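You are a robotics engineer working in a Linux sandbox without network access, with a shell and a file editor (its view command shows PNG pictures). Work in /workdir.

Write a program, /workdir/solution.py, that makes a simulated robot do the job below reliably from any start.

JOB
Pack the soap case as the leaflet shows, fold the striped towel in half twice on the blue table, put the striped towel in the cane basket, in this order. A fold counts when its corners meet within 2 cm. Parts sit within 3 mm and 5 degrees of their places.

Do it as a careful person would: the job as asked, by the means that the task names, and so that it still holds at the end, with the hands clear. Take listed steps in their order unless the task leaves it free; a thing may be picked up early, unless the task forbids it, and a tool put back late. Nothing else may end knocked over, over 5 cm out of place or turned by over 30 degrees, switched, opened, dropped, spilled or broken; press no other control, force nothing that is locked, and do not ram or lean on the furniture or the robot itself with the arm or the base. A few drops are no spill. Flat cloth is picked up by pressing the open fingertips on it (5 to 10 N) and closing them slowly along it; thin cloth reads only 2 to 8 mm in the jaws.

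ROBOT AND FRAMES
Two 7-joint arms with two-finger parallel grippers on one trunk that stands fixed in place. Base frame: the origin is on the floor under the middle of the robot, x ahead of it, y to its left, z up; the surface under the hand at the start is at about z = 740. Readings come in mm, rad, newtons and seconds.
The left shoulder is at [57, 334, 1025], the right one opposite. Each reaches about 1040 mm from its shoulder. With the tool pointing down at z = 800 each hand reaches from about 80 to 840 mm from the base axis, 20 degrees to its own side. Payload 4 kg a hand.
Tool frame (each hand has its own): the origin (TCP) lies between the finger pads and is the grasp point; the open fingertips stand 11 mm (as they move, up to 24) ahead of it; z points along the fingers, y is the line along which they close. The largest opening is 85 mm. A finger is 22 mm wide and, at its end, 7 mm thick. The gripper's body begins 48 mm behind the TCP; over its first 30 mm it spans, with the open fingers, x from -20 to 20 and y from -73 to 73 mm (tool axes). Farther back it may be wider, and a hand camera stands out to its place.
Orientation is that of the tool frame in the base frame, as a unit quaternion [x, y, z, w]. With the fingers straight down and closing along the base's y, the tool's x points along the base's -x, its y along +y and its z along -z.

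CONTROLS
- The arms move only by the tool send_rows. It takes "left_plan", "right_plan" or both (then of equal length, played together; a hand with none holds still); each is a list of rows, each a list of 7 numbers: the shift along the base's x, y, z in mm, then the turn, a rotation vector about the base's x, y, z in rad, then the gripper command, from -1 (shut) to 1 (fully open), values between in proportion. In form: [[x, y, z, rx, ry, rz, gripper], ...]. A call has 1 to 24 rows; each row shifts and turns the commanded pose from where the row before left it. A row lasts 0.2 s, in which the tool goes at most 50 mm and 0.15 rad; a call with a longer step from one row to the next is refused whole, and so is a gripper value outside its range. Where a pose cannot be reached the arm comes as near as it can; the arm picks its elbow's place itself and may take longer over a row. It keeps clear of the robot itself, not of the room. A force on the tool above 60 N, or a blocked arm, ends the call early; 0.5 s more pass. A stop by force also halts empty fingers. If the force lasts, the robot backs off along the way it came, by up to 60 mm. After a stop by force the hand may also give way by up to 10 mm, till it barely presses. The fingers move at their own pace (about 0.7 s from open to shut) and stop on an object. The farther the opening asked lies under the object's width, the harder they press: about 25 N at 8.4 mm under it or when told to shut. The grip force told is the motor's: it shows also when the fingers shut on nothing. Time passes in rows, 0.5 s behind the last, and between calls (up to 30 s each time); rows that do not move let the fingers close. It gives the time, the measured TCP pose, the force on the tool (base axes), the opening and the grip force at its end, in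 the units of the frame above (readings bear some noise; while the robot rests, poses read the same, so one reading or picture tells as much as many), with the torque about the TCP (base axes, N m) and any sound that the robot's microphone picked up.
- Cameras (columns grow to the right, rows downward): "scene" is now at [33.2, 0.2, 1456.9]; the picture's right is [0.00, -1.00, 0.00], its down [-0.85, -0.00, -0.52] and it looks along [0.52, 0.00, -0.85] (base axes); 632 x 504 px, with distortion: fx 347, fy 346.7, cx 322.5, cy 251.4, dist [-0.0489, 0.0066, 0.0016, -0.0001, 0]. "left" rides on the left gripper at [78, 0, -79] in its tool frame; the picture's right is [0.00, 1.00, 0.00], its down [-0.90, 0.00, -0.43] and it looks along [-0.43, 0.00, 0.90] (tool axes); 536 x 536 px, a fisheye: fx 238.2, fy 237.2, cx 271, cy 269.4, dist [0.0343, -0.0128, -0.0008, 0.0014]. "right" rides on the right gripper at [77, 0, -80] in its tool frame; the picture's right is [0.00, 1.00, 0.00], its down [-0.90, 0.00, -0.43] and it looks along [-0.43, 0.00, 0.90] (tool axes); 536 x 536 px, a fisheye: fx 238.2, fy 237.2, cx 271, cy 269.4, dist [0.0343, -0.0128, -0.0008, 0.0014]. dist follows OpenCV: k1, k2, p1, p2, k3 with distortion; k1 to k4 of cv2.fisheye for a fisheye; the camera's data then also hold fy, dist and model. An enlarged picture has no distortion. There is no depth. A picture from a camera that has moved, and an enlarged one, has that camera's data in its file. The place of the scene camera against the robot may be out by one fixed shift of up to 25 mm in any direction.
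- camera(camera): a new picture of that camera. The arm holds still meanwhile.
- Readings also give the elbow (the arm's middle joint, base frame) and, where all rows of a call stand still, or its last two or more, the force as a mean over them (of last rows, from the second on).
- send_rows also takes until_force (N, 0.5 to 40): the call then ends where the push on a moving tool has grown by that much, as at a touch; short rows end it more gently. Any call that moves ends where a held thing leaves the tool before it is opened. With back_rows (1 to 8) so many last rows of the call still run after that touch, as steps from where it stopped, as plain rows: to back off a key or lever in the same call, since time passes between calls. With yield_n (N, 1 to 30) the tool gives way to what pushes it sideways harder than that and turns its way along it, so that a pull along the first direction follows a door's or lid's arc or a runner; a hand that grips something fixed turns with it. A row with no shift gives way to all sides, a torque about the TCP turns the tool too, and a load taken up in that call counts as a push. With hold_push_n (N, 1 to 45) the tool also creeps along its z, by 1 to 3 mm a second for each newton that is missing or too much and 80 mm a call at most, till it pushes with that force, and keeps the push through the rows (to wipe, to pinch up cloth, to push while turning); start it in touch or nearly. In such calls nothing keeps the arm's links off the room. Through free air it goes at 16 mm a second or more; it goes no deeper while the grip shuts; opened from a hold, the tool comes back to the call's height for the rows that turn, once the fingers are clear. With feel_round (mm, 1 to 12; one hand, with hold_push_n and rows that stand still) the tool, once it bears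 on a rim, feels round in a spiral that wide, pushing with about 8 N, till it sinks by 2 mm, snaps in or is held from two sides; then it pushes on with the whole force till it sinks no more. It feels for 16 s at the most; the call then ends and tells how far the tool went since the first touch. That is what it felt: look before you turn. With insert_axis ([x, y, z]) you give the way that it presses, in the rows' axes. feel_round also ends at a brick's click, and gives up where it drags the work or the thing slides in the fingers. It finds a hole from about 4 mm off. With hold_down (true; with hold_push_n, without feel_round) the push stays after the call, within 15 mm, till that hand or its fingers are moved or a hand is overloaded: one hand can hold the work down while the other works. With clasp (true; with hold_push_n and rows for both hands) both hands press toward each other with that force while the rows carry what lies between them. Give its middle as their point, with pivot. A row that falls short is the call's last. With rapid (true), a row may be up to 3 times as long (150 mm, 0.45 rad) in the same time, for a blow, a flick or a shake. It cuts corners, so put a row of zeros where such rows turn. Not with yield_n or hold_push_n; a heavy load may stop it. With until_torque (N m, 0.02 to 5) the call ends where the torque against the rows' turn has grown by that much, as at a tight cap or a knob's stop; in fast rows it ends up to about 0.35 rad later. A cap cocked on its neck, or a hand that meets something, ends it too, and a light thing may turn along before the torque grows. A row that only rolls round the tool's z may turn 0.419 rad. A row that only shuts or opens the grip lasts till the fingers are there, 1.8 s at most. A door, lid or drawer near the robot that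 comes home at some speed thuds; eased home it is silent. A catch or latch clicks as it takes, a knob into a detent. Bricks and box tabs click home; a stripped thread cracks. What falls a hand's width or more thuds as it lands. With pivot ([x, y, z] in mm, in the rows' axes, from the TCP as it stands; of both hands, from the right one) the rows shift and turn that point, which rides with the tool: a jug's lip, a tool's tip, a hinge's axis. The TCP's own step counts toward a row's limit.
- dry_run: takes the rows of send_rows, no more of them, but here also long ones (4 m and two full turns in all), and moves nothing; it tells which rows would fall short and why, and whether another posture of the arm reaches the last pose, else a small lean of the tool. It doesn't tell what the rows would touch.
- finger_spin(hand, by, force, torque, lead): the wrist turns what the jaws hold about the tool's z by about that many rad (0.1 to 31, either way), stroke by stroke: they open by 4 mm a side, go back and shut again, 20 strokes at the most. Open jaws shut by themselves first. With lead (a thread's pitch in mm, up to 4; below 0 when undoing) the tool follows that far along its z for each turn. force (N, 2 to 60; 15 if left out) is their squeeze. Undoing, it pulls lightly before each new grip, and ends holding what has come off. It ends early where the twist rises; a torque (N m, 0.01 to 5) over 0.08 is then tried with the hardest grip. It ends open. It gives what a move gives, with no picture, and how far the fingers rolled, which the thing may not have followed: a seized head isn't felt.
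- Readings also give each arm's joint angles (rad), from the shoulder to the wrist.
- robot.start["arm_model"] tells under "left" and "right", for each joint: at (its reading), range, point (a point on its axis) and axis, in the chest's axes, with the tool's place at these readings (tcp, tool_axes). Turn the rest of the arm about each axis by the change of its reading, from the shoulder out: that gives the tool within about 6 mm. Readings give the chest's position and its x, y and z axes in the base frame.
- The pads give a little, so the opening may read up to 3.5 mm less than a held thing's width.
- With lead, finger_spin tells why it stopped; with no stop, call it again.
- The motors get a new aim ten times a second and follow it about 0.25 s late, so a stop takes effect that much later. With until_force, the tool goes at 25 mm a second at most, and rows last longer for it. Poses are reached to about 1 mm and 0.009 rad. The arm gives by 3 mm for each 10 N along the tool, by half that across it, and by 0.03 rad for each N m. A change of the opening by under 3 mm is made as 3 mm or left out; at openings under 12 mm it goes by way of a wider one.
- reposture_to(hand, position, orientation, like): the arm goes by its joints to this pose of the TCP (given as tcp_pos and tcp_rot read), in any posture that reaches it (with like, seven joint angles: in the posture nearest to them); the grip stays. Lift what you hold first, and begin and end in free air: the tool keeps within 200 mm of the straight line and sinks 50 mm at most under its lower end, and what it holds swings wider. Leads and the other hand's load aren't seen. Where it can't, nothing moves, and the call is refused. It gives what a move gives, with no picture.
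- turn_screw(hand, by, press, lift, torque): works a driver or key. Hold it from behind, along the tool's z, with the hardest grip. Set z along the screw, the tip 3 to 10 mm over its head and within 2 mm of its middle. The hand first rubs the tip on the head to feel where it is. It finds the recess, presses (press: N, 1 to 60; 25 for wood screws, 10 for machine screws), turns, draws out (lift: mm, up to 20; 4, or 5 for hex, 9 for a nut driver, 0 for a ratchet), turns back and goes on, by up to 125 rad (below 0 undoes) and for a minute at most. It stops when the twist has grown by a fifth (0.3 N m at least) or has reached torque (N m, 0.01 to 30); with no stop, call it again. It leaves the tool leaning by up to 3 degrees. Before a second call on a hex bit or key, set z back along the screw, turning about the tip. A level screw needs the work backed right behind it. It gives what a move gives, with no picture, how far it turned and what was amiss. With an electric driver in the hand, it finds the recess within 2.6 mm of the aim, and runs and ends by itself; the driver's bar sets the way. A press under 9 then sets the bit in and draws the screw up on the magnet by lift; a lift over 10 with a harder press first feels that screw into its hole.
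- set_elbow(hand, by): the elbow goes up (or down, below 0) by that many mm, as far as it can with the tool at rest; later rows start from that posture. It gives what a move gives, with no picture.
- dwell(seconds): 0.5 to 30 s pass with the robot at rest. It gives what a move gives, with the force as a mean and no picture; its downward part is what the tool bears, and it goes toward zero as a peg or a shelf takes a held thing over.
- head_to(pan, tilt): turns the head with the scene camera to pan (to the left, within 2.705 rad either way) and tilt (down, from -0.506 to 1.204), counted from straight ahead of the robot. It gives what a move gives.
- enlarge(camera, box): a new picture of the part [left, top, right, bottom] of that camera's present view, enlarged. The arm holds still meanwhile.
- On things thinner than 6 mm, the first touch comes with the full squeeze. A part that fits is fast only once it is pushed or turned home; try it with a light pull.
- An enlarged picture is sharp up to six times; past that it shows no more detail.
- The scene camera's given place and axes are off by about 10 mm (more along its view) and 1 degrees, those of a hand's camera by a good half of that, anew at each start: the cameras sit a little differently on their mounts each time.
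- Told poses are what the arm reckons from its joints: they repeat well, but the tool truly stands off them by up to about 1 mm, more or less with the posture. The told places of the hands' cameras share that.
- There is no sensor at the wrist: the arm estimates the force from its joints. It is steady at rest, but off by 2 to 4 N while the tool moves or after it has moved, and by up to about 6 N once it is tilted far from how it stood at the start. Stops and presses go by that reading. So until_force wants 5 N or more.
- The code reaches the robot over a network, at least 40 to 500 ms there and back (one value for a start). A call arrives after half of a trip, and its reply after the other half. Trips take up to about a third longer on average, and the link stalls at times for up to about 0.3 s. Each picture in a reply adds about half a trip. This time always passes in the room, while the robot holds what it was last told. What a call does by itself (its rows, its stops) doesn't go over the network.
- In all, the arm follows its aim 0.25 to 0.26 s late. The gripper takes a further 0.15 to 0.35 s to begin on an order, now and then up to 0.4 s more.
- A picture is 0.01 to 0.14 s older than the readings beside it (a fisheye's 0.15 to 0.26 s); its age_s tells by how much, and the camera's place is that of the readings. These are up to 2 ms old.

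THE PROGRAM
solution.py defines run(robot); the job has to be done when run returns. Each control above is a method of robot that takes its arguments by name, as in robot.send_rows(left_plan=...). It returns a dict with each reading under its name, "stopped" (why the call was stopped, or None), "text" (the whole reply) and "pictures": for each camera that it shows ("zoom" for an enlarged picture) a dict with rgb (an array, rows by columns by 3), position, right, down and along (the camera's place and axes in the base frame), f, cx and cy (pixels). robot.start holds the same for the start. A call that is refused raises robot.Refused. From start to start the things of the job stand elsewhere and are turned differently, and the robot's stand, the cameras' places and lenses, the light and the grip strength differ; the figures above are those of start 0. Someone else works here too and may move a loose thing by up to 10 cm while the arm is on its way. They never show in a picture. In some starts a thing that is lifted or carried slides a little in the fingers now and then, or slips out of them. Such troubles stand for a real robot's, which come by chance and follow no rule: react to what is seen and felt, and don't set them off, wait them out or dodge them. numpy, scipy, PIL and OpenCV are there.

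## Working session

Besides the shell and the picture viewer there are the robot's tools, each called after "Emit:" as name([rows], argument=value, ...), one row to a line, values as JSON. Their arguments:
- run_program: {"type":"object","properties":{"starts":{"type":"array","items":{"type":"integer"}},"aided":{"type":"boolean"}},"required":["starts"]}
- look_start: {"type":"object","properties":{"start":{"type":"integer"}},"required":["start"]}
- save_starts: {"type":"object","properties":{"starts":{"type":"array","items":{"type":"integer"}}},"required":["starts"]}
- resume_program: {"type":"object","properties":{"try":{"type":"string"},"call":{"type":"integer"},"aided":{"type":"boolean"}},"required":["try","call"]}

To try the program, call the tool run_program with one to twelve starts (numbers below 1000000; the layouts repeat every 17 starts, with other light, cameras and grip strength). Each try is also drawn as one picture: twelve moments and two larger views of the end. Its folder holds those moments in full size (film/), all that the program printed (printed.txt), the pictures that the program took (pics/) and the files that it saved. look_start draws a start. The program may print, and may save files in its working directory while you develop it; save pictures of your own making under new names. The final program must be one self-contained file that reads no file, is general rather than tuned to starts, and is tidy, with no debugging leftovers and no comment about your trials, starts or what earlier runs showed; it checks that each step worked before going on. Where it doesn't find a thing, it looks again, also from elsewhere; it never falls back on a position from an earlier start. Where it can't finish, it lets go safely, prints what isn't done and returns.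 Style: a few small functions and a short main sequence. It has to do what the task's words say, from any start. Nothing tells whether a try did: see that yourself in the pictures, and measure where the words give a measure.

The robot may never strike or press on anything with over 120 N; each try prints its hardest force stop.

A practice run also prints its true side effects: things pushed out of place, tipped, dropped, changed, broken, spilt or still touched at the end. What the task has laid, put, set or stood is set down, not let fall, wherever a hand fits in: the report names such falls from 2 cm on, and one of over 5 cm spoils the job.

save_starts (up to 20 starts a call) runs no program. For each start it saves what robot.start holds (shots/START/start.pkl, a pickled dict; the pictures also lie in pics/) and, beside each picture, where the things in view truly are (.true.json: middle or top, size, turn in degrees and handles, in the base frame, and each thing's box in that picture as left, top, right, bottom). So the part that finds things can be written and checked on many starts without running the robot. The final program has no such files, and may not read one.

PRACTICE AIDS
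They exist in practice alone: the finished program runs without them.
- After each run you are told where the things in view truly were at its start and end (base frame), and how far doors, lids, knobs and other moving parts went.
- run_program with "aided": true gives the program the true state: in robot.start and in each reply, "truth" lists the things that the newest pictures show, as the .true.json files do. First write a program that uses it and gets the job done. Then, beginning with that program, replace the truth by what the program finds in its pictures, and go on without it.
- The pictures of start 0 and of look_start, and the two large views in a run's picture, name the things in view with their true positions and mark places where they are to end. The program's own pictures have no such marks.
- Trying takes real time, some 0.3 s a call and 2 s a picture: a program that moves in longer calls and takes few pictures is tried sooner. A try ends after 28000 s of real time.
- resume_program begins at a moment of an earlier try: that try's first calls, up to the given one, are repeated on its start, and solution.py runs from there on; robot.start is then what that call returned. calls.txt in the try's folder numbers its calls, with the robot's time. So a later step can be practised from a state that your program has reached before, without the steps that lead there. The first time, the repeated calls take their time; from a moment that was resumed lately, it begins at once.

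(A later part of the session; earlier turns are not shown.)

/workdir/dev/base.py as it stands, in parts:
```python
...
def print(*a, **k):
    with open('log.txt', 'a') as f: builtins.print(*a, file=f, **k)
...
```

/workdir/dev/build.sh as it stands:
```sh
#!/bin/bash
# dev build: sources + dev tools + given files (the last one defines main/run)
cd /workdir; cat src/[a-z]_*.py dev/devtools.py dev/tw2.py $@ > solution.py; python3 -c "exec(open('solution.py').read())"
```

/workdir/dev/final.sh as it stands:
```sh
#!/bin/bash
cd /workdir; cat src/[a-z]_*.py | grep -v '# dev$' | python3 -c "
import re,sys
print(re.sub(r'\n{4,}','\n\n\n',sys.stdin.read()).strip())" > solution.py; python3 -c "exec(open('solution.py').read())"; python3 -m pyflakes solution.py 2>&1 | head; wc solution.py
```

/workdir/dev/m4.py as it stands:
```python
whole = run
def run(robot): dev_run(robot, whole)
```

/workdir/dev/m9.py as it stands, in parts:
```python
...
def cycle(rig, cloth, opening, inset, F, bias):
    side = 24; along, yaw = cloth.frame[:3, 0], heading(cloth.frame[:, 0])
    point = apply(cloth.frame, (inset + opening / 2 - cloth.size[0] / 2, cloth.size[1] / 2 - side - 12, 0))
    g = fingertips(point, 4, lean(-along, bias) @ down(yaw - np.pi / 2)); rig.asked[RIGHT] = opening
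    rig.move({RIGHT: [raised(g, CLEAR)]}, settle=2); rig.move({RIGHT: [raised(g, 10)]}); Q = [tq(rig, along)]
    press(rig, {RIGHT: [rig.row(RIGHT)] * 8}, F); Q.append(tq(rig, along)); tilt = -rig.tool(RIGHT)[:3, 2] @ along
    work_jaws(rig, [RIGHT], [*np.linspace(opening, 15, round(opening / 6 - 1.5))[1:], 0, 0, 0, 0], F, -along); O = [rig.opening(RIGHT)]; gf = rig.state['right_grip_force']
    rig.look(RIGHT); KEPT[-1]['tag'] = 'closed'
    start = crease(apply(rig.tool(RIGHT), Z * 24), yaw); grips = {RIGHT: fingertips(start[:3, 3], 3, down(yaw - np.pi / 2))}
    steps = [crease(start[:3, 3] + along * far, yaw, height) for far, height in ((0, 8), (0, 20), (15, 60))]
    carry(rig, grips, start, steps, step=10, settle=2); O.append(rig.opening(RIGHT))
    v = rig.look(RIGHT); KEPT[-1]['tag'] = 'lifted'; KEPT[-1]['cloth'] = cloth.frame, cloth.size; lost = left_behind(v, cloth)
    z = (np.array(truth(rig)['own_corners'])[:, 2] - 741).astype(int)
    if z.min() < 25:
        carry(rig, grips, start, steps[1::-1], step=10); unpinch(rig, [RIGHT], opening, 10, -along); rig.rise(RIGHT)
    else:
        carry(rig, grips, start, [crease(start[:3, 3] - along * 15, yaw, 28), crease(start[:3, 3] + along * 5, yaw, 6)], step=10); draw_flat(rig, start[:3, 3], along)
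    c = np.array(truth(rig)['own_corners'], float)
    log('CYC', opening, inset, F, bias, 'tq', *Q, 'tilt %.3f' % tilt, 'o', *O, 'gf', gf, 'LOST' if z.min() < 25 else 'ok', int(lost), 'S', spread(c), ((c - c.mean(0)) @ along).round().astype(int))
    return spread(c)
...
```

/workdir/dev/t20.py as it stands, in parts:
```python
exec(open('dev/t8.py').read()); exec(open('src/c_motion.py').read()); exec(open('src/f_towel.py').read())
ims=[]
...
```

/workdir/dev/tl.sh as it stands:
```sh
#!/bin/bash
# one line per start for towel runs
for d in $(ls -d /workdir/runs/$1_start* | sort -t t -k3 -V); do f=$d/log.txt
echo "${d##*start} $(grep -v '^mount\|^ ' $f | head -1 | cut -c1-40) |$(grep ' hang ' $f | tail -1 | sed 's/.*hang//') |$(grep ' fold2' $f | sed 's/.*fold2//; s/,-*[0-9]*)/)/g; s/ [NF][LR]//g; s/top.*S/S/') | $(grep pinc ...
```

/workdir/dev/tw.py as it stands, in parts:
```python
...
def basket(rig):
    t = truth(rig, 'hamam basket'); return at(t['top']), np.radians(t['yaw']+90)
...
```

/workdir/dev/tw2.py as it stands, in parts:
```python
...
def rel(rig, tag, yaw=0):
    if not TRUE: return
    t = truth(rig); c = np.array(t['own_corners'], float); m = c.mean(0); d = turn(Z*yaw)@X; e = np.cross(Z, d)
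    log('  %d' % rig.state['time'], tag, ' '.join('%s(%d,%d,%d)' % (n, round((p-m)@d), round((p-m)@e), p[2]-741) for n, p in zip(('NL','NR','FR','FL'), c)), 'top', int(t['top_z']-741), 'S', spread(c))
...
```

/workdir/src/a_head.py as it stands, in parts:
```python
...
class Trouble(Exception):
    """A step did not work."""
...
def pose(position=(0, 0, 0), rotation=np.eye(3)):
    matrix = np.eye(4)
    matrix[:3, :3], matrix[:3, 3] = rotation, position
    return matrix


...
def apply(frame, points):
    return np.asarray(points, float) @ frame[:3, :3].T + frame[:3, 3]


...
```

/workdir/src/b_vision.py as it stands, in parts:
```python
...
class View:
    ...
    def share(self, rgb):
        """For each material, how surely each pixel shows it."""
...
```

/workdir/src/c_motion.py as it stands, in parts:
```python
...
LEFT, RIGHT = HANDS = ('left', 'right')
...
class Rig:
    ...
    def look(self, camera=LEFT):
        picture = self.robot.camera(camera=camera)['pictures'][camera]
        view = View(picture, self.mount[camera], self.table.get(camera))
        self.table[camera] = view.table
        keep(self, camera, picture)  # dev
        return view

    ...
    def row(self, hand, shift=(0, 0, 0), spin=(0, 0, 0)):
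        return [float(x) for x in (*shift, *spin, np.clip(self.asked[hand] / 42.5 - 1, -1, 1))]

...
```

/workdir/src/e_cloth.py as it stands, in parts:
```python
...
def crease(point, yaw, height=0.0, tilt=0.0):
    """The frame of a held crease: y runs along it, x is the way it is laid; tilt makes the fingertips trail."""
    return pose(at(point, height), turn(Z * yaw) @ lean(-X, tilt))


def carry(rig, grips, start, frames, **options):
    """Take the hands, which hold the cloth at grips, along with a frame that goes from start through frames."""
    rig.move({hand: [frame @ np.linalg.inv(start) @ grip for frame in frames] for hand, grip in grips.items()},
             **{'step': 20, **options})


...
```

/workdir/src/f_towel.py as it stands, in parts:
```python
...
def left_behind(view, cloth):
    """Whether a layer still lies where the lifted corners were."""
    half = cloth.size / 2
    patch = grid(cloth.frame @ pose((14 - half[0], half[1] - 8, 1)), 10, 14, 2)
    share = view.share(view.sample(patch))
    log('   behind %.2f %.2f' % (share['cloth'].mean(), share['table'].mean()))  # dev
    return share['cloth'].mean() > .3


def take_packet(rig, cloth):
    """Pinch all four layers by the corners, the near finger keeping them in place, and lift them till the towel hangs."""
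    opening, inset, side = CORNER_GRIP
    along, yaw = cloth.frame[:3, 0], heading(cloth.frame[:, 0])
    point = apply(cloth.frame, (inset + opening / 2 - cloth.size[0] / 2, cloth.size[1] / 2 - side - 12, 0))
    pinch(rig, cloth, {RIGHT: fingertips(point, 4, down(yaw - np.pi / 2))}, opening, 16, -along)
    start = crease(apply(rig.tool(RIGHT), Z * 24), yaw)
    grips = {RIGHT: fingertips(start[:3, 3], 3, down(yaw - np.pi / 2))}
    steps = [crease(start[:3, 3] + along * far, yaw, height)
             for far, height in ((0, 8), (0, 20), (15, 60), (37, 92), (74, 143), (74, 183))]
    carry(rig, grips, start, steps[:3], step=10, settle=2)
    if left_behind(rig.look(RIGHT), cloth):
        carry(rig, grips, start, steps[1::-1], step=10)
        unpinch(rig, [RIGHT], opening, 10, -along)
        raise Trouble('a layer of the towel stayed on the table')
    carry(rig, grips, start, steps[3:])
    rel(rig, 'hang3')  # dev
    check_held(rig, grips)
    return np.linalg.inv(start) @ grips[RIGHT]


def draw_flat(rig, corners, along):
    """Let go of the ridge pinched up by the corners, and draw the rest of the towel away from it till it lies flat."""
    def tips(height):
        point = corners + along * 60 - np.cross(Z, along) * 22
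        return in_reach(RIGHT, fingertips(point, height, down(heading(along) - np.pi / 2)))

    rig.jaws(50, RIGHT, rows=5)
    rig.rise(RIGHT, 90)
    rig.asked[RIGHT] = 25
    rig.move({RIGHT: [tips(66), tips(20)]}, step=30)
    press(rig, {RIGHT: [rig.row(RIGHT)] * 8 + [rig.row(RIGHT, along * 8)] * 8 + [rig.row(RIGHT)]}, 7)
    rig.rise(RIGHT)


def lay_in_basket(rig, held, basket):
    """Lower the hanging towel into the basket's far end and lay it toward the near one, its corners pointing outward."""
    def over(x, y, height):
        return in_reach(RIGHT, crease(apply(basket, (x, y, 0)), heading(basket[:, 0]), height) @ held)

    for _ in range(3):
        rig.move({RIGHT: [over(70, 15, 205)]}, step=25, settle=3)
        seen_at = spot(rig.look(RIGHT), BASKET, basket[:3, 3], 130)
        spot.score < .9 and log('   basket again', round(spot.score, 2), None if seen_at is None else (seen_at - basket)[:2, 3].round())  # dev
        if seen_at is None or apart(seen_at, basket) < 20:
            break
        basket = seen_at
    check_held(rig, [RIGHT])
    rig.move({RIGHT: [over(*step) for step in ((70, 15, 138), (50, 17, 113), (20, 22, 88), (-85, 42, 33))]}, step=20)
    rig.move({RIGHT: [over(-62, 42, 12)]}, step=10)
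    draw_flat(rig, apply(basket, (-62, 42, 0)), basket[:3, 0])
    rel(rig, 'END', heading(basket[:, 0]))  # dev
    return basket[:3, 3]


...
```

View /workdir/my/a1.png

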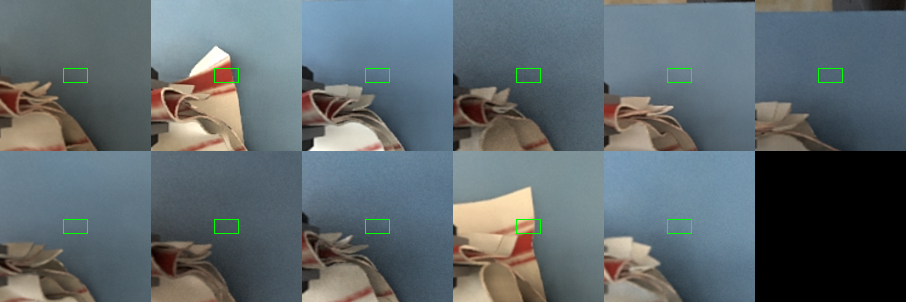

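```bash
cd /workdir; python3 - <<'E'
p='src/f_towel.py'; s=open(p).read()
s=s.replace("pose((14 - half[0], half[1] - 8, 1)), 10, 14, 2)","pose((2 - half[0], half[1] - 16, 1)), 6, 10, 2)")
s=s.replace("return share['cloth'].mean() > .3","return share['cloth'].mean() > .45")
old=s[s.index("    steps = [crease(start[:3, 3] + along * far, yaw, height)\n"):s.index("    rel(rig, 'hang3')")]
new='''
    def through(*steps, **options):
        carry(rig, grips, start, [crease(start[:3, 3] + along * far, yaw, height) for far, height in steps], **options)

    through((0, 8), (0, 20), (15, 60), step=10, settle=2)
    if left_behind(rig.look(RIGHT), cloth):
        through((-15, 28), (5, 6), step=10)
        draw_flat(rig, start[:3, 3], along)
        raise Trouble('a layer of the towel stayed on the table')
    through((37, 92), (74, 143), (74, 183))
'''
s=s.replace(old,new)
s=s.replace("def draw_flat(rig, corners, along):","def draw_flat(rig, corners, along, pull):")
s=s.replace("[rig.row(RIGHT, along * 8)] * 8","[rig.row(RIGHT, along * pull / 10)] * 10")
s=s.replace("draw_flat(rig, start[:3, 3], along)","draw_flat(rig, start[:3, 3], along, 85)")
s=s.replace("draw_flat(rig, apply(basket, (-62, 42, 0)), basket[:3, 0])","draw_flat(rig, apply(basket, (-62, 42, 0)), basket[:3, 0], 64)")
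open(p,'w').write(s)
E
dev/build.sh dev/m4.py; python3 -c "
print([4488+l for l in range(12)])"
```

```text
[4488, 4489, 4490, 4491, 4492, 4493, 4494, 4495, 4496, 4497, 4498, 4499]
```

Emit:
run_program(starts=[4488,4489,4490,4491,4492,4493,4494,4495,4496,4497,4498,4499], aided=true)

```text
start 4488: the program ran to its end; ended at 381 s after 185 calls; force stops 0; side effects: none; picture: runs/060_start4488/film.png
truly, at the start (base frame, mm): copper soap case middle [551.0, 253.0, 756.0], turned -86.0 degrees; soap strainer middle [434.0, 226.0, 761.0], turned -87.0 degrees; laurel soap middle [609.0, 496.0, 757.0], turned 88.0 degrees; rose soap middle [688.0, 474.0, 757.0], turned 161.0 degrees; pumice stone middle [716.0, 380.0, 757.0], turned -65.0 degrees; henna pot middle [366.0, 207.0, 757.0], turned 81.0 degrees; copper case lid middle [733.0, 247.0, 769.0], turned -90.0 degrees; striped towel middle [547.0, -65.0, 741.0], its own corners [[410.0, 145.0, 748.0], [401.0, -255.0, 741.0], [678.0, -270.0, 741.0], [686.0, 131.0, 741.0]], 100% lying open; blue table top [700.0, -20.0, 740.0], turned -90.0 degrees; hamam basket top [604.0, -418.0, 745.0], turned -89.0 degrees; cane basket middle [604.0, -418.0, 760.0], turned -89.0 degrees
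truly, at the end (base frame, mm): copper soap case middle [554.0, 249.0, 756.0], turned -86.0 degrees; soap strainer middle [555.0, 249.0, 765.0], turned -86.0 degrees; copper case lid middle [555.0, 249.0, 791.0], turned -86.0 degrees; striped towel middle [608.0, -401.0, 751.0], its own corners [[512.0, -355.0, 746.0], [505.0, -359.0, 751.0], [506.0, -354.0, 749.0], [509.0, -364.0, 748.0]], 25% lying open; blue table top [700.0, -20.0, 740.0], turned -90.0 degrees; hamam basket top [604.0, -418.0, 745.0], turned -89.0 degrees; cane basket middle [604.0, -418.0, 760.0], turned -89.0 degrees
The job is done.

start 4489: the program ran to its end; ended at 401 s after 193 calls; force stops 0; side effects: none; picture: runs/060_start4489/film.png
truly, at the start (base frame, mm): copper soap case middle [564.0, 273.0, 756.0], turned -94.0 degrees; soap strainer middle [435.0, 306.0, 761.0], turned -103.0 degrees; laurel soap middle [773.0, 286.0, 757.0], turned 14.0 degrees; rose soap middle [566.0, 430.0, 757.0], turned -101.0 degrees; pumice stone middle [734.0, 440.0, 757.0], turned 49.0 degrees; henna pot middle [675.0, 502.0, 757.0], turned -1.0 degrees; copper case lid middle [678.0, 273.0, 769.0], turned -85.0 degrees; striped towel middle [596.0, -67.0, 741.0], its own corners [[427.0, 121.0, 741.0], [480.0, -276.0, 741.0], [756.0, -250.0, 741.0], [703.0, 147.0, 741.0]], 100% lying open; blue table top [700.0, -20.0, 740.0], turned -90.0 degrees; hamam basket top [542.0, -417.0, 745.0], turned -85.0 degrees; cane basket middle [542.0, -417.0, 760.0], turned -85.0 degrees
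truly, at the end (base frame, mm): copper soap case middle [567.0, 269.0, 756.0], turned -93.0 degrees; soap strainer middle [567.0, 269.0, 765.0], turned -93.0 degrees; rose soap middle [569.0, 291.0, 767.0], turned -93.0 degrees; copper case lid middle [567.0, 269.0, 791.0], turned -93.0 degrees; striped towel middle [576.0, -404.0, 750.0], its own corners [[476.0, -358.0, 746.0], [474.0, -360.0, 751.0], [474.0, -355.0, 749.0], [477.0, -365.0, 748.0]], 26% lying open; blue table top [700.0, -20.0, 740.0], turned -90.0 degrees; hamam basket top [542.0, -417.0, 745.0], turned -85.0 degrees; cane basket middle [542.0, -417.0, 760.0], turned -85.0 degrees
The job is done.

start 4490: the program ran to its end; ended at 427 s after 220 calls; force stops 0; side effects: none; picture: runs/060_start4490/film.png
truly, at the start (base frame, mm): copper soap case middle [592.0, 217.0, 756.0], turned -88.0 degrees; soap strainer middle [460.0, 210.0, 761.0], turned -83.0 degrees; laurel soap middle [662.0, 382.0, 757.0], turned -109.0 degrees; rose soap middle [531.0, 424.0, 757.0], turned -54.0 degrees; pumice stone middle [444.0, 364.0, 757.0], turned 18.0 degrees; henna pot middle [701.0, 439.0, 757.0], turned 90.0 degrees; copper case lid middle [752.0, 269.0, 769.0], turned -87.0 degrees; striped towel middle [599.0, -119.0, 741.0], its own corners [[448.0, 84.0, 741.0], [464.0, -317.0, 741.0], [742.0, -316.0, 741.0], [725.0, 84.0, 741.0]], 100% lying open; blue table top [750.0, -70.0, 740.0], turned -90.0 degrees; hamam basket top [655.0, -466.0, 745.0], turned -82.0 degrees; leaflet middle [944.0, 235.0, 873.0], turned -97.0 degrees
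truly, at the end (base frame, mm): copper soap case middle [596.0, 213.0, 756.0], turned -88.0 degrees; soap strainer middle [597.0, 212.0, 765.0], turned -88.0 degrees; rose soap middle [596.0, 234.0, 767.0], turned -88.0 degrees; copper case lid middle [597.0, 212.0, 791.0], turned -88.0 degrees; striped towel middle [666.0, -447.0, 751.0], its own corners [[565.0, -400.0, 746.0], [570.0, -403.0, 751.0], [571.0, -398.0, 750.0], [569.0, -412.0, 748.0]], 25% lying open; blue table top [750.0, -70.0, 740.0], turned -90.0 degrees; hamam basket top [655.0, -466.0, 745.0], turned -82.0 degrees; cane basket middle [655.0, -466.0, 760.0], turned -82.0 degrees
Trying again: the pumice stone has slipped out.
The job is done.

start 4491: the program ran to its end; ended at 382 s after 206 calls; force stops 0; side effects: none; picture: runs/060_start4491/film.png
truly, at the start (base frame, mm): copper soap case middle [598.0, 331.0, 756.0], turned -93.0 degrees; soap strainer middle [463.0, 303.0, 761.0], turned 115.0 degrees; laurel soap middle [531.0, 466.0, 757.0], turned -72.0 degrees; rose soap middle [514.0, 555.0, 757.0], turned -40.0 degrees; pumice stone middle [610.0, 552.0, 757.0], turned 90.0 degrees; henna pot middle [444.0, 484.0, 757.0], turned 111.0 degrees; copper case lid middle [746.0, 337.0, 769.0], turned -100.0 degrees; striped towel middle [653.0, -6.0, 741.0], its own corners [[502.0, 197.0, 741.0], [518.0, -204.0, 741.0], [796.0, -203.0, 741.0], [779.0, 197.0, 741.0]], 100% lying open; blue table top [750.0, 30.0, 740.0], turned -90.0 degrees; hamam basket top [573.0, -345.0, 745.0], turned -84.0 degrees; cane basket middle [573.0, -345.0, 760.0], turned -84.0 degrees
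truly, at the end (base frame, mm): copper soap case middle [602.0, 335.0, 756.0], turned -93.0 degrees; soap strainer middle [602.0, 334.0, 765.0], turned 88.0 degrees; laurel soap middle [606.0, 395.0, 767.0], turned -92.0 degrees; rose soap middle [604.0, 357.0, 767.0], turned -92.0 degrees; pumice stone middle [602.0, 310.0, 767.0], turned -148.0 degrees; henna pot middle [600.0, 270.0, 767.0], turned 98.0 degrees; copper case lid middle [603.0, 335.0, 791.0], turned -93.0 degrees; striped towel middle [602.0, -333.0, 750.0], its own corners [[497.0, -289.0, 746.0], [499.0, -303.0, 751.0], [501.0, -293.0, 749.0], [500.0, -300.0, 748.0]], 27% lying open; blue table top [750.0, 30.0, 740.0], turned -90.0 degrees; hamam basket top [573.0, -345.0, 745.0], turned -84.0 degrees; cane basket middle [573.0, -345.0, 760.0], turned -84.0 degrees
Trying again: the pumice stone has slipped out.
The job is done.

start 4492: the program ran to its end; ended at 365 s after 193 calls; force stops 0; side effects: none; picture: runs/060_start4492/film.png
truly, at the start (base frame, mm): copper soap case middle [604.0, 452.0, 756.0], turned -171.0 degrees; soap strainer middle [535.0, 155.0, 761.0], turned 7.0 degrees; laurel soap middle [531.0, 298.0, 757.0], turned -133.0 degrees; rose soap middle [756.0, 441.0, 757.0], turned 122.0 degrees; pumice stone middle [808.0, 344.0, 757.0], turned -121.0 degrees; henna pot middle [732.0, 341.0, 757.0], turned 23.0 degrees; copper case lid middle [719.0, 194.0, 769.0], turned 88.0 degrees; striped towel middle [620.0, -111.0, 741.0], its own corners [[466.0, 90.0, 741.0], [488.0, -311.0, 741.0], [765.0, -306.0, 741.0], [743.0, 95.0, 741.0]], 100% lying open; blue table top [750.0, -70.0, 740.0], turned -90.0 degrees; hamam basket top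 [683.0, -460.0, 745.0], turned -87.0 degrees
truly, at the end (base frame, mm): copper soap case middle [607.0, 456.0, 756.0], turned -171.0 degrees; soap strainer middle [607.0, 457.0, 765.0], turned 9.0 degrees; laurel soap middle [668.0, 466.0, 767.0], turned 9.0 degrees; rose soap middle [629.0, 460.0, 767.0], turned -171.0 degrees; henna pot middle [544.0, 447.0, 767.0], turned 155.0 degrees; copper case lid middle [607.0, 457.0, 791.0], turned -171.0 degrees; striped towel middle [696.0, -462.0, 751.0], its own corners [[608.0, -399.0, 746.0], [601.0, -406.0, 753.0], [601.0, -398.0, 751.0], [600.0, -409.0, 750.0]], 26% lying open; blue table top [750.0, -70.0, 740.0], turned -90.0 degrees; hamam basket top [683.0, -460.0, 745.0], turned -87.0 degrees; cane basket middle [683.0, -460.0, 760.0], turned -87.0 degrees
The job is done.

start 4493: the program ran to its end; ended at 355 s after 187 calls; force stops 0; side effects: none; picture: runs/060_start4493/film.png
truly, at the start (base frame, mm): copper soap case middle [550.0, 194.0, 756.0], turned 87.0 degrees; soap strainer middle [416.0, 240.0, 761.0], turned -97.0 degrees; laurel soap middle [443.0, 425.0, 757.0], turned -107.0 degrees; rose soap middle [628.0, 340.0, 757.0], turned -164.0 degrees; pumice stone middle [716.0, 350.0, 757.0], turned -43.0 degrees; henna pot middle [512.0, 373.0, 757.0], turned 172.0 degrees; copper case lid middle [685.0, 169.0, 769.0], turned -70.0 degrees; striped towel middle [536.0, -146.0, 741.0], its own corners [[374.0, 48.0, 741.0], [412.0, -351.0, 741.0], [689.0, -335.0, 741.0], [649.0, 63.0, 741.0]], 100% lying open; blue table top [700.0, -120.0, 740.0], turned -90.0 degrees; hamam basket top [624.0, -521.0, 745.0], turned -67.0 degrees
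truly, at the end (base frame, mm): copper soap case middle [553.0, 190.0, 756.0], turned 87.0 degrees; soap strainer middle [553.0, 190.0, 765.0], turned -94.0 degrees; laurel soap middle [557.0, 252.0, 767.0], turned -93.0 degrees; rose soap middle [554.0, 212.0, 767.0], turned -94.0 degrees; henna pot middle [549.0, 126.0, 767.0], turned 156.0 degrees; copper case lid middle [554.0, 190.0, 791.0], turned -93.0 degrees; striped towel middle [634.0, -512.0, 751.0], its own corners [[523.0, -496.0, 746.0], [528.0, -507.0, 751.0], [525.0, -505.0, 749.0], [529.0, -507.0, 748.0]], 27% lying open; blue table top [700.0, -120.0, 740.0], turned -90.0 degrees; hamam basket top [625.0, -521.0, 745.0], turned -67.0 degrees; cane basket middle [625.0, -521.0, 760.0], turned -67.0 degrees
The job is done.

start 4494: the program ran to its end; ended at 382 s after 183 calls; force stops 0; side effects: none; picture: runs/060_start4494/film.png
truly, at the start (base frame, mm): copper soap case middle [564.0, 241.0, 756.0], turned -85.0 degrees; soap strainer middle [410.0, 264.0, 761.0], turned -81.0 degrees; laurel soap middle [719.0, 509.0, 757.0], turned 87.0 degrees; rose soap middle [678.0, 423.0, 757.0], turned 146.0 degrees; pumice stone middle [522.0, 395.0, 757.0], turned 14.0 degrees; henna pot middle [439.0, 457.0, 757.0], turned 161.0 degrees; copper case lid middle [727.0, 264.0, 769.0], turned -77.0 degrees; striped towel middle [563.0, -69.0, 741.0], its own corners [[407.0, 130.0, 741.0], [433.0, -270.0, 741.0], [710.0, -263.0, 741.0], [685.0, 137.0, 741.0]], 100% lying open; blue table top [700.0, -20.0, 740.0], turned -90.0 degrees; hamam basket top [618.0, -430.0, 745.0], turned -64.0 degrees; cane basket middle [618.0, -430.0, 760.0], turned -64.0 degrees
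truly, at the end (base frame, mm): copper soap case middle [568.0, 238.0, 756.0], turned -85.0 degrees; soap strainer middle [569.0, 237.0, 765.0], turned -85.0 degrees; rose soap middle [567.0, 259.0, 767.0], turned 95.0 degrees; pumice stone middle [570.0, 213.0, 767.0], turned 6.0 degrees; henna pot middle [574.0, 174.0, 767.0], turned 152.0 degrees; copper case lid middle [569.0, 237.0, 791.0], turned -85.0 degrees; striped towel middle [633.0, -415.0, 750.0], its own corners [[521.0, -409.0, 746.0], [525.0, -428.0, 751.0], [522.0, -427.0, 749.0], [524.0, -423.0, 748.0]], 27% lying open; blue table top [700.0, -20.0, 740.0], turned -90.0 degrees; hamam basket top [618.0, -430.0, 745.0], turned -64.0 degrees; cane basket middle [618.0, -430.0, 760.0], turned -64.0 degrees
The job is done.

start 4495: the program ran to its end; ended at 334 s after 184 calls; force stops 0; side effects: none; picture: runs/060_start4495/film.png
truly, at the start (base frame, mm): copper soap case middle [597.0, 359.0, 756.0], turned -86.0 degrees; soap strainer middle [480.0, 360.0, 761.0], turned -109.0 degrees; laurel soap middle [562.0, 544.0, 757.0], turned 179.0 degrees; rose soap middle [734.0, 557.0, 757.0], turned 60.0 degrees; pumice stone middle [446.0, 528.0, 757.0], turned 8.0 degrees; henna pot middle [625.0, 553.0, 757.0], turned -151.0 degrees; copper case lid middle [732.0, 356.0, 769.0], turned -109.0 degrees; striped towel middle [600.0, 1.0, 741.0], its own corners [[441.0, 198.0, 741.0], [473.0, -202.0, 741.0], [750.0, -191.0, 741.0], [718.0, 209.0, 741.0]], 100% lying open; blue table top [750.0, 30.0, 740.0], turned -90.0 degrees; hamam basket top [680.0, -337.0, 745.0], turned -94.0 degrees
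truly, at the end (base frame, mm): copper soap case middle [600.0, 357.0, 756.0], turned -86.0 degrees; soap strainer middle [600.0, 356.0, 765.0], turned -86.0 degrees; laurel soap middle [595.0, 418.0, 767.0], turned 95.0 degrees; rose soap middle [598.0, 378.0, 767.0], turned 94.0 degrees; pumice stone middle [601.0, 331.0, 767.0], turned -1.0 degrees; henna pot middle [605.0, 292.0, 767.0], turned -160.0 degrees; copper case lid middle [601.0, 356.0, 791.0], turned -86.0 degrees; striped towel middle [696.0, -329.0, 752.0], its own corners [[614.0, -251.0, 746.0], [626.0, -256.0, 751.0], [624.0, -247.0, 749.0], [617.0, -258.0, 748.0]], 25% lying open; blue table top [750.0, 30.0, 740.0], turned -90.0 degrees; hamam basket top [680.0, -337.0, 745.0], turned -94.0 degrees; cane basket middle [680.0, -337.0, 760.0], turned -94.0 degrees
The job is done.

start 4496: the program ran to its end; ended at 452 s after 228 calls; force stops 0; side effects: none; picture: runs/060_start4496/film.png
truly, at the start (base frame, mm): copper soap case middle [539.0, 154.0, 756.0], turned -87.0 degrees; soap strainer middle [435.0, 165.0, 761.0], turned -97.0 degrees; laurel soap middle [749.0, 412.0, 757.0], turned -21.0 degrees; rose soap middle [604.0, 386.0, 757.0], turned 101.0 degrees; pumice stone middle [540.0, 321.0, 757.0], turned -22.0 degrees; henna pot middle [666.0, 335.0, 757.0], turned 7.0 degrees; copper case lid middle [674.0, 178.0, 769.0], turned -83.0 degrees; striped towel middle [560.0, -150.0, 741.0], its own corners [[393.0, 40.0, 741.0], [441.0, -358.0, 741.0], [718.0, -335.0, 741.0], [669.0, 63.0, 741.0]], 100% lying open; blue table top [700.0, -120.0, 740.0], turned -90.0 degrees; hamam basket top [581.0, -533.0, 745.0], turned -73.0 degrees;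 cane basket middle [581.0, -533.0, 760.0], turned -73.0 degrees
truly, at the end (base frame, mm): copper soap case middle [544.0, 151.0, 756.0], turned -87.0 degrees; soap strainer middle [544.0, 151.0, 765.0], turned -87.0 degrees; pumice stone middle [545.0, 126.0, 767.0], turned -33.0 degrees; copper case lid middle [544.0, 150.0, 791.0], turned -87.0 degrees; striped towel middle [598.0, -518.0, 751.0], its own corners [[486.0, -506.0, 746.0], [488.0, -516.0, 751.0], [485.0, -505.0, 749.0], [490.0, -515.0, 747.0]], 27% lying open; blue table top [700.0, -120.0, 740.0], turned -90.0 degrees; hamam basket top [581.0, -533.0, 745.0], turned -73.0 degrees; cane basket middle [581.0, -533.0, 760.0], turned -73.0 degrees
Trying again: the rose soap has slipped out.
The job is done.

start 4497: the program ran to its end; ended at 325 s after 184 calls; force stops 0; side effects: none; picture: runs/060_start4497/film.png
truly, at the start (base frame, mm): copper soap case middle [604.0, 204.0, 756.0], turned -99.0 degrees; soap strainer middle [485.0, 214.0, 761.0], turned -100.0 degrees; laurel soap middle [537.0, 351.0, 757.0], turned -83.0 degrees; rose soap middle [580.0, 443.0, 757.0], turned 174.0 degrees; pumice stone middle [673.0, 423.0, 757.0], turned 94.0 degrees; henna pot middle [473.0, 421.0, 757.0], turned -168.0 degrees; copper case lid middle [751.0, 197.0, 769.0], turned -70.0 degrees; striped towel middle [649.0, -118.0, 741.0], its own corners [[498.0, 85.0, 741.0], [514.0, -316.0, 741.0], [791.0, -315.0, 741.0], [775.0, 85.0, 741.0]], 100% lying open; blue table top [750.0, -70.0, 740.0], turned -90.0 degrees; hamam basket top [635.0, -458.0, 745.0], turned -76.0 degrees
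truly, at the end (base frame, mm): copper soap case middle [607.0, 198.0, 756.0], turned -99.0 degrees; soap strainer middle [607.0, 198.0, 765.0], turned -99.0 degrees; laurel soap middle [616.0, 259.0, 767.0], turned -99.0 degrees; rose soap middle [610.0, 221.0, 767.0], turned 82.0 degrees; copper case lid middle [607.0, 197.0, 791.0], turned -99.0 degrees; striped towel middle [642.0, -445.0, 752.0], its own corners [[542.0, -402.0, 746.0], [541.0, -416.0, 750.0], [545.0, -407.0, 748.0], [544.0, -410.0, 748.0]], 26% lying open; blue table top [750.0, -70.0, 740.0], turned -90.0 degrees; hamam basket top [635.0, -458.0, 745.0], turned -76.0 degrees; cane basket middle [635.0, -458.0, 760.0], turned -76.0 degrees
The job is done.

start 4498: the program ran to its end; ended at 331 s after 190 calls; force stops 0; side effects: none; picture: runs/060_start4498/film.png
truly, at the start (base frame, mm): copper soap case middle [564.0, 225.0, 756.0], turned -99.0 degrees; soap strainer middle [462.0, 183.0, 761.0], turned -91.0 degrees; laurel soap middle [552.0, 416.0, 757.0], turned 91.0 degrees; rose soap middle [751.0, 452.0, 757.0], turned -118.0 degrees; pumice stone middle [632.0, 416.0, 757.0], turned -155.0 degrees; henna pot middle [432.0, 358.0, 757.0], turned 63.0 degrees; copper case lid middle [709.0, 248.0, 769.0], turned -86.0 degrees; striped towel middle [599.0, -112.0, 741.0], its own corners [[462.0, 100.0, 741.0], [453.0, -301.0, 741.0], [729.0, -318.0, 741.0], [739.0, 83.0, 741.0]], 100% lying open; blue table top [700.0, -70.0, 740.0], turned -90.0 degrees; hamam basket top [562.0, -477.0, 745.0], turned -104.0 degrees
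truly, at the end (base frame, mm): copper soap case middle [567.0, 219.0, 756.0], turned -99.0 degrees; soap strainer middle [567.0, 219.0, 765.0], turned -98.0 degrees; laurel soap middle [576.0, 279.0, 767.0], turned 82.0 degrees; copper case lid middle [567.0, 219.0, 791.0], turned -99.0 degrees; striped towel middle [581.0, -460.0, 749.0], its own corners [[503.0, -380.0, 746.0], [505.0, -385.0, 752.0], [505.0, -382.0, 750.0], [501.0, -385.0, 748.0]], 27% lying open; blue table top [700.0, -70.0, 740.0], turned -90.0 degrees; hamam basket top [562.0, -477.0, 745.0], turned -104.0 degrees; cane basket middle [562.0, -477.0, 760.0], turned -104.0 degrees
The job is done.

start 4499: the program ran to its end; ended at 358 s after 180 calls; force stops 0; side effects: none; picture: runs/060_start4499/film.png
truly, at the start (base frame, mm): copper soap case middle [589.0, 248.0, 756.0], turned -75.0 degrees; soap strainer middle [430.0, 254.0, 761.0], turned -122.0 degrees; laurel soap middle [397.0, 443.0, 757.0], turned -2.0 degrees; rose soap middle [580.0, 443.0, 757.0], turned -36.0 degrees; pumice stone middle [678.0, 500.0, 757.0], turned -173.0 degrees; henna pot middle [515.0, 385.0, 757.0], turned -86.0 degrees; copper case lid middle [729.0, 295.0, 769.0], turned 95.0 degrees; striped towel middle [579.0, -69.0, 741.0], its own corners [[418.0, 126.0, 741.0], [455.0, -274.0, 741.0], [731.0, -259.0, 741.0], [693.0, 139.0, 741.0]], 100% lying open; blue table top [700.0, -20.0, 740.0], turned -90.0 degrees; hamam basket top [614.0, -440.0, 745.0], turned -117.0 degrees
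truly, at the end (base frame, mm): copper soap case middle [593.0, 244.0, 756.0], turned -75.0 degrees; soap strainer middle [594.0, 244.0, 765.0], turned -74.0 degrees; henna pot middle [610.0, 183.0, 767.0], turned -84.0 degrees; copper case lid middle [594.0, 244.0, 791.0], turned 105.0 degrees; striped towel middle [642.0, -447.0, 751.0], its own corners [[606.0, -342.0, 746.0], [602.0, -344.0, 751.0], [605.0, -339.0, 749.0], [600.0, -348.0, 747.0]], 26% lying open; blue table top [700.0, -20.0, 740.0], turned -90.0 degrees; hamam basket top [623.0, -446.0, 745.0], turned -120.0 degrees; cane basket middle [623.0, -446.0, 760.0], turned -120.0 degrees
The job is done.
```

```bash
cd /workdir; dev/tl.sh 060 | cut -c1-260; ls runs/060_start4494; cat dev/tw2.py | head -60
```

```text
4488 45 pick strainer  true[-0.   0.6] | L(z-2,y12) R(z4,y-5) F(z-1,y-2) o2.3 3.1 |(-2,2)(0,-4)(2,6)(0,-4) S 10 |  (14.0, 19.4) S 12(4,3)(-3,-1)(-2,4)(1,-6) t 29 S 10 
4489 42 pick strainer  true[-0.5  0.2] | L(z0,y14) R(z8,y0) F(z-2,y-2) o2.4 3.1 |(0,3)(-1,-3)(-1,4)(1,-3) S 8 |  (13.7, 19.4) S 9(1,1)(-1,0)(-1,5)(1,-6) t 26 S 10 
4490 42 pick strainer  true[ 0.2 -0.5] | L(z-1,y13) R(z4,y-6) F(z1,y1) o2.4 3.1 |(0,6)(0,-5)(0,3)(0,-5) S 12 |  (13.3, 22.0) S 12(-3,4)(1,0)(3,5)(-1,-9) t 31 S 14 TROUBLE the pumice stone has slipped out
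4491 48 pick strainer  true[-0.1 -0.2] | L(z0,y13) R(z4,y-4) F(z2,y2) o2.4 3.2 |(0,5)(0,-6)(0,4)(0,-4) S 12 |  (14.8, 20.4) S 16(-1,7)(-1,-7)(2,3)(0,-4) t 32 S 15 TROUBLE the pumice stone has slipped out
4492 46 pick strainer  true[1.5 0.7] | L(z0,y14) R(z6,y-1) F(z-1,y-2) o2.1 3.9 |(-1,3)(1,-3)(1,6)(-1,-6) S 12 |  (12.0, 37.9) S 18(6,4)(-2,-3)(-2,5)(-2,-6) t 31 S 13 
4493 39 pick strainer  true[-0.8 -0.5] | L(z-2,y10) R(z8,y0) F(z-3,y-3) o2.4 4.0 |(-1,6)(0,-4)(-1,2)(1,-3) S 11 |  (11.5, 19.3) S 15(0,8)(0,-4)(-2,-1)(1,-4) t 26 S 13 
4494 50 pick strainer  true[-0.5  0.9] | L(z-1,y13) R(z6,y-2) F(z-2,y-4) o2.8 3.2 |(0,10)(0,-7)(-2,-2)(2,0) S 17 |  (8.4, 26.6) S 23(3,12)(-1,-7)(-3,-4)(0,-2) t 27 S 20 
4495 46 pick strainer  true[-2.   0.1] | L(z0,y13) R(z6,y-4) F(z0,y0) o2.0 3.1 |(-1,2)(0,-4)(1,6)(-1,-5) S 11 |  (8.6, 27.0) S 21(-6,1)(6,-2)(3,6)(-3,-5) t 42 S 14 
4496 42 pick strainer  true[0.1 0.3] | L(z-1,y11) R(z4,y-5) F(z0,y1) o2.0 4.0 |(-2,2)(0,-4)(2,6)(0,-5) S 11 |  (12.8, 43.7) S 11(0,5)(-1,-5)(0,6)(1,-5) t 27 S 12 TROUBLE the rose soap has slipped out
4497 38 pick strainer  true[ 0.5 -1.3] | L(z0,y14) R(z5,y-1) F(z0,y-2) o2.0 3.2 |(-1,4)(1,-4)(1,2)(0,-1) S 10 |  (11.6, 27.6) S 13(0,7)(-3,-7)(2,1)(1,-1) t 29 S 15 
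4498 39 pick strainer  true[-0.3 -0. ] | L(z0,y15) R(z5,y0) F(z0,y-3) o2.4 3.2 |(1,6)(0,-4)(0,0)(0,-2) S 10 |  (8.3, 17.0) S 8(-1,3)(2,-2)(1,1)(-2,-2) t 20 S 8 
4499 48 pick strainer  true[-0.2  0.6] | L(z-1,y14) R(z6,y-3) F(z-1,y1) o2.1 3.8 |(-1,3)(1,-3)(0,6)(0,-5) S 11 |  (7.7, 35.2) S 14(2,2)(-1,-1)(-1,5)(0,-6) t 28 S 10 
calls.txt
data.pkl
film
film.png
log.txt
pics
printed.txt
solution.py
T = {}
def truth(rig, name='striped towel'):
    rig.robot.camera(camera='scene'); return TRUE.get(name)
def spread(c): return round(max(np.linalg.norm(p-q) for p in c for q in c))
def rel(rig, tag, yaw=0):
    if not TRUE: return
    t = truth(rig); c = np.array(t['own_corners'], float); m = c.mean(0); d = turn(Z*yaw)@X; e = np.cross(Z, d)
    log('  %d' % rig.state['time'], tag, ' '.join('%s(%d,%d,%d)' % (n, round((p-m)@d), round((p-m)@e), p[2]-741) for n, p in zip(('NL','NR','FR','FL'), c)), 'top', int(t['top_z']-741), 'S', spread(c))
def seen(rig, shape, frame, cloth):
    s = '%s %.2f' % (shape.name[-5:], spot.score)
    if cloth: s += ' size %s n%d' % (cloth.size.round(), len(cloth.edges))
    if TRUE and shape is BASKET: s += ' err %s' % (frame[:2, 3]-TRUE['hamam basket']['top'][:2]).round()
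    if cloth and (abs(cloth.size-(shape.length, shape.width)).max() > 5 or len(cloth.edges) < 13) or spot.score < .9: log('  seen', s)
def aimed(rig, k, P):
    if not TRUE: return
    c = np.array(TRUE['striped towel']['own_corners'], float); nl, nr, fr, fl = c; ey = flat(c[0]+c[3]-c[1]-c[2]) if k < 3 else Y; ex = np.cross(ey, Z); M = c.mean(0)
    W = {1: {LEFT: (fl+nl)/2-ey*16, RIGHT: (fr+nr)/2+ey*4}, 2: {LEFT: ex*(((nl+nr)/2)@ex-10)+ey*(((fr+fl)/2)@ey+2), RIGHT: M+ex*127-ey*6}, 3: {RIGHT: np.array([c[:, 0].max()-4, M[1], 0])}}[k]
    log('   aim err', *[np.round([(P[h]-W[h])@ex, (P[h]-W[h])@ey], 1) for h in P])
def state(rig, tag):
    if not TRUE: return
    c = np.array(truth(rig)['own_corners'], float); nl, nr, fr, fl = c
    log('  %s L(z%d,y%d) R(z%d,y%d) F(z%d,y%d) o%.1f %.1f' % (tag, nl[2]-fl[2], nl[1]-fl[1], nr[2]-fr[2], nr[1]-fr[1], fr[2]-fl[2], fr[1]-fl[1], rig.opening(LEFT), rig.opening(RIGHT)))
```

```bash
cd /workdir; dev/final.sh; cp solution.py dev/final_061.py
```

```text
python3.13: No module named pyflakes
 1241  7831 58323 solution.py
```

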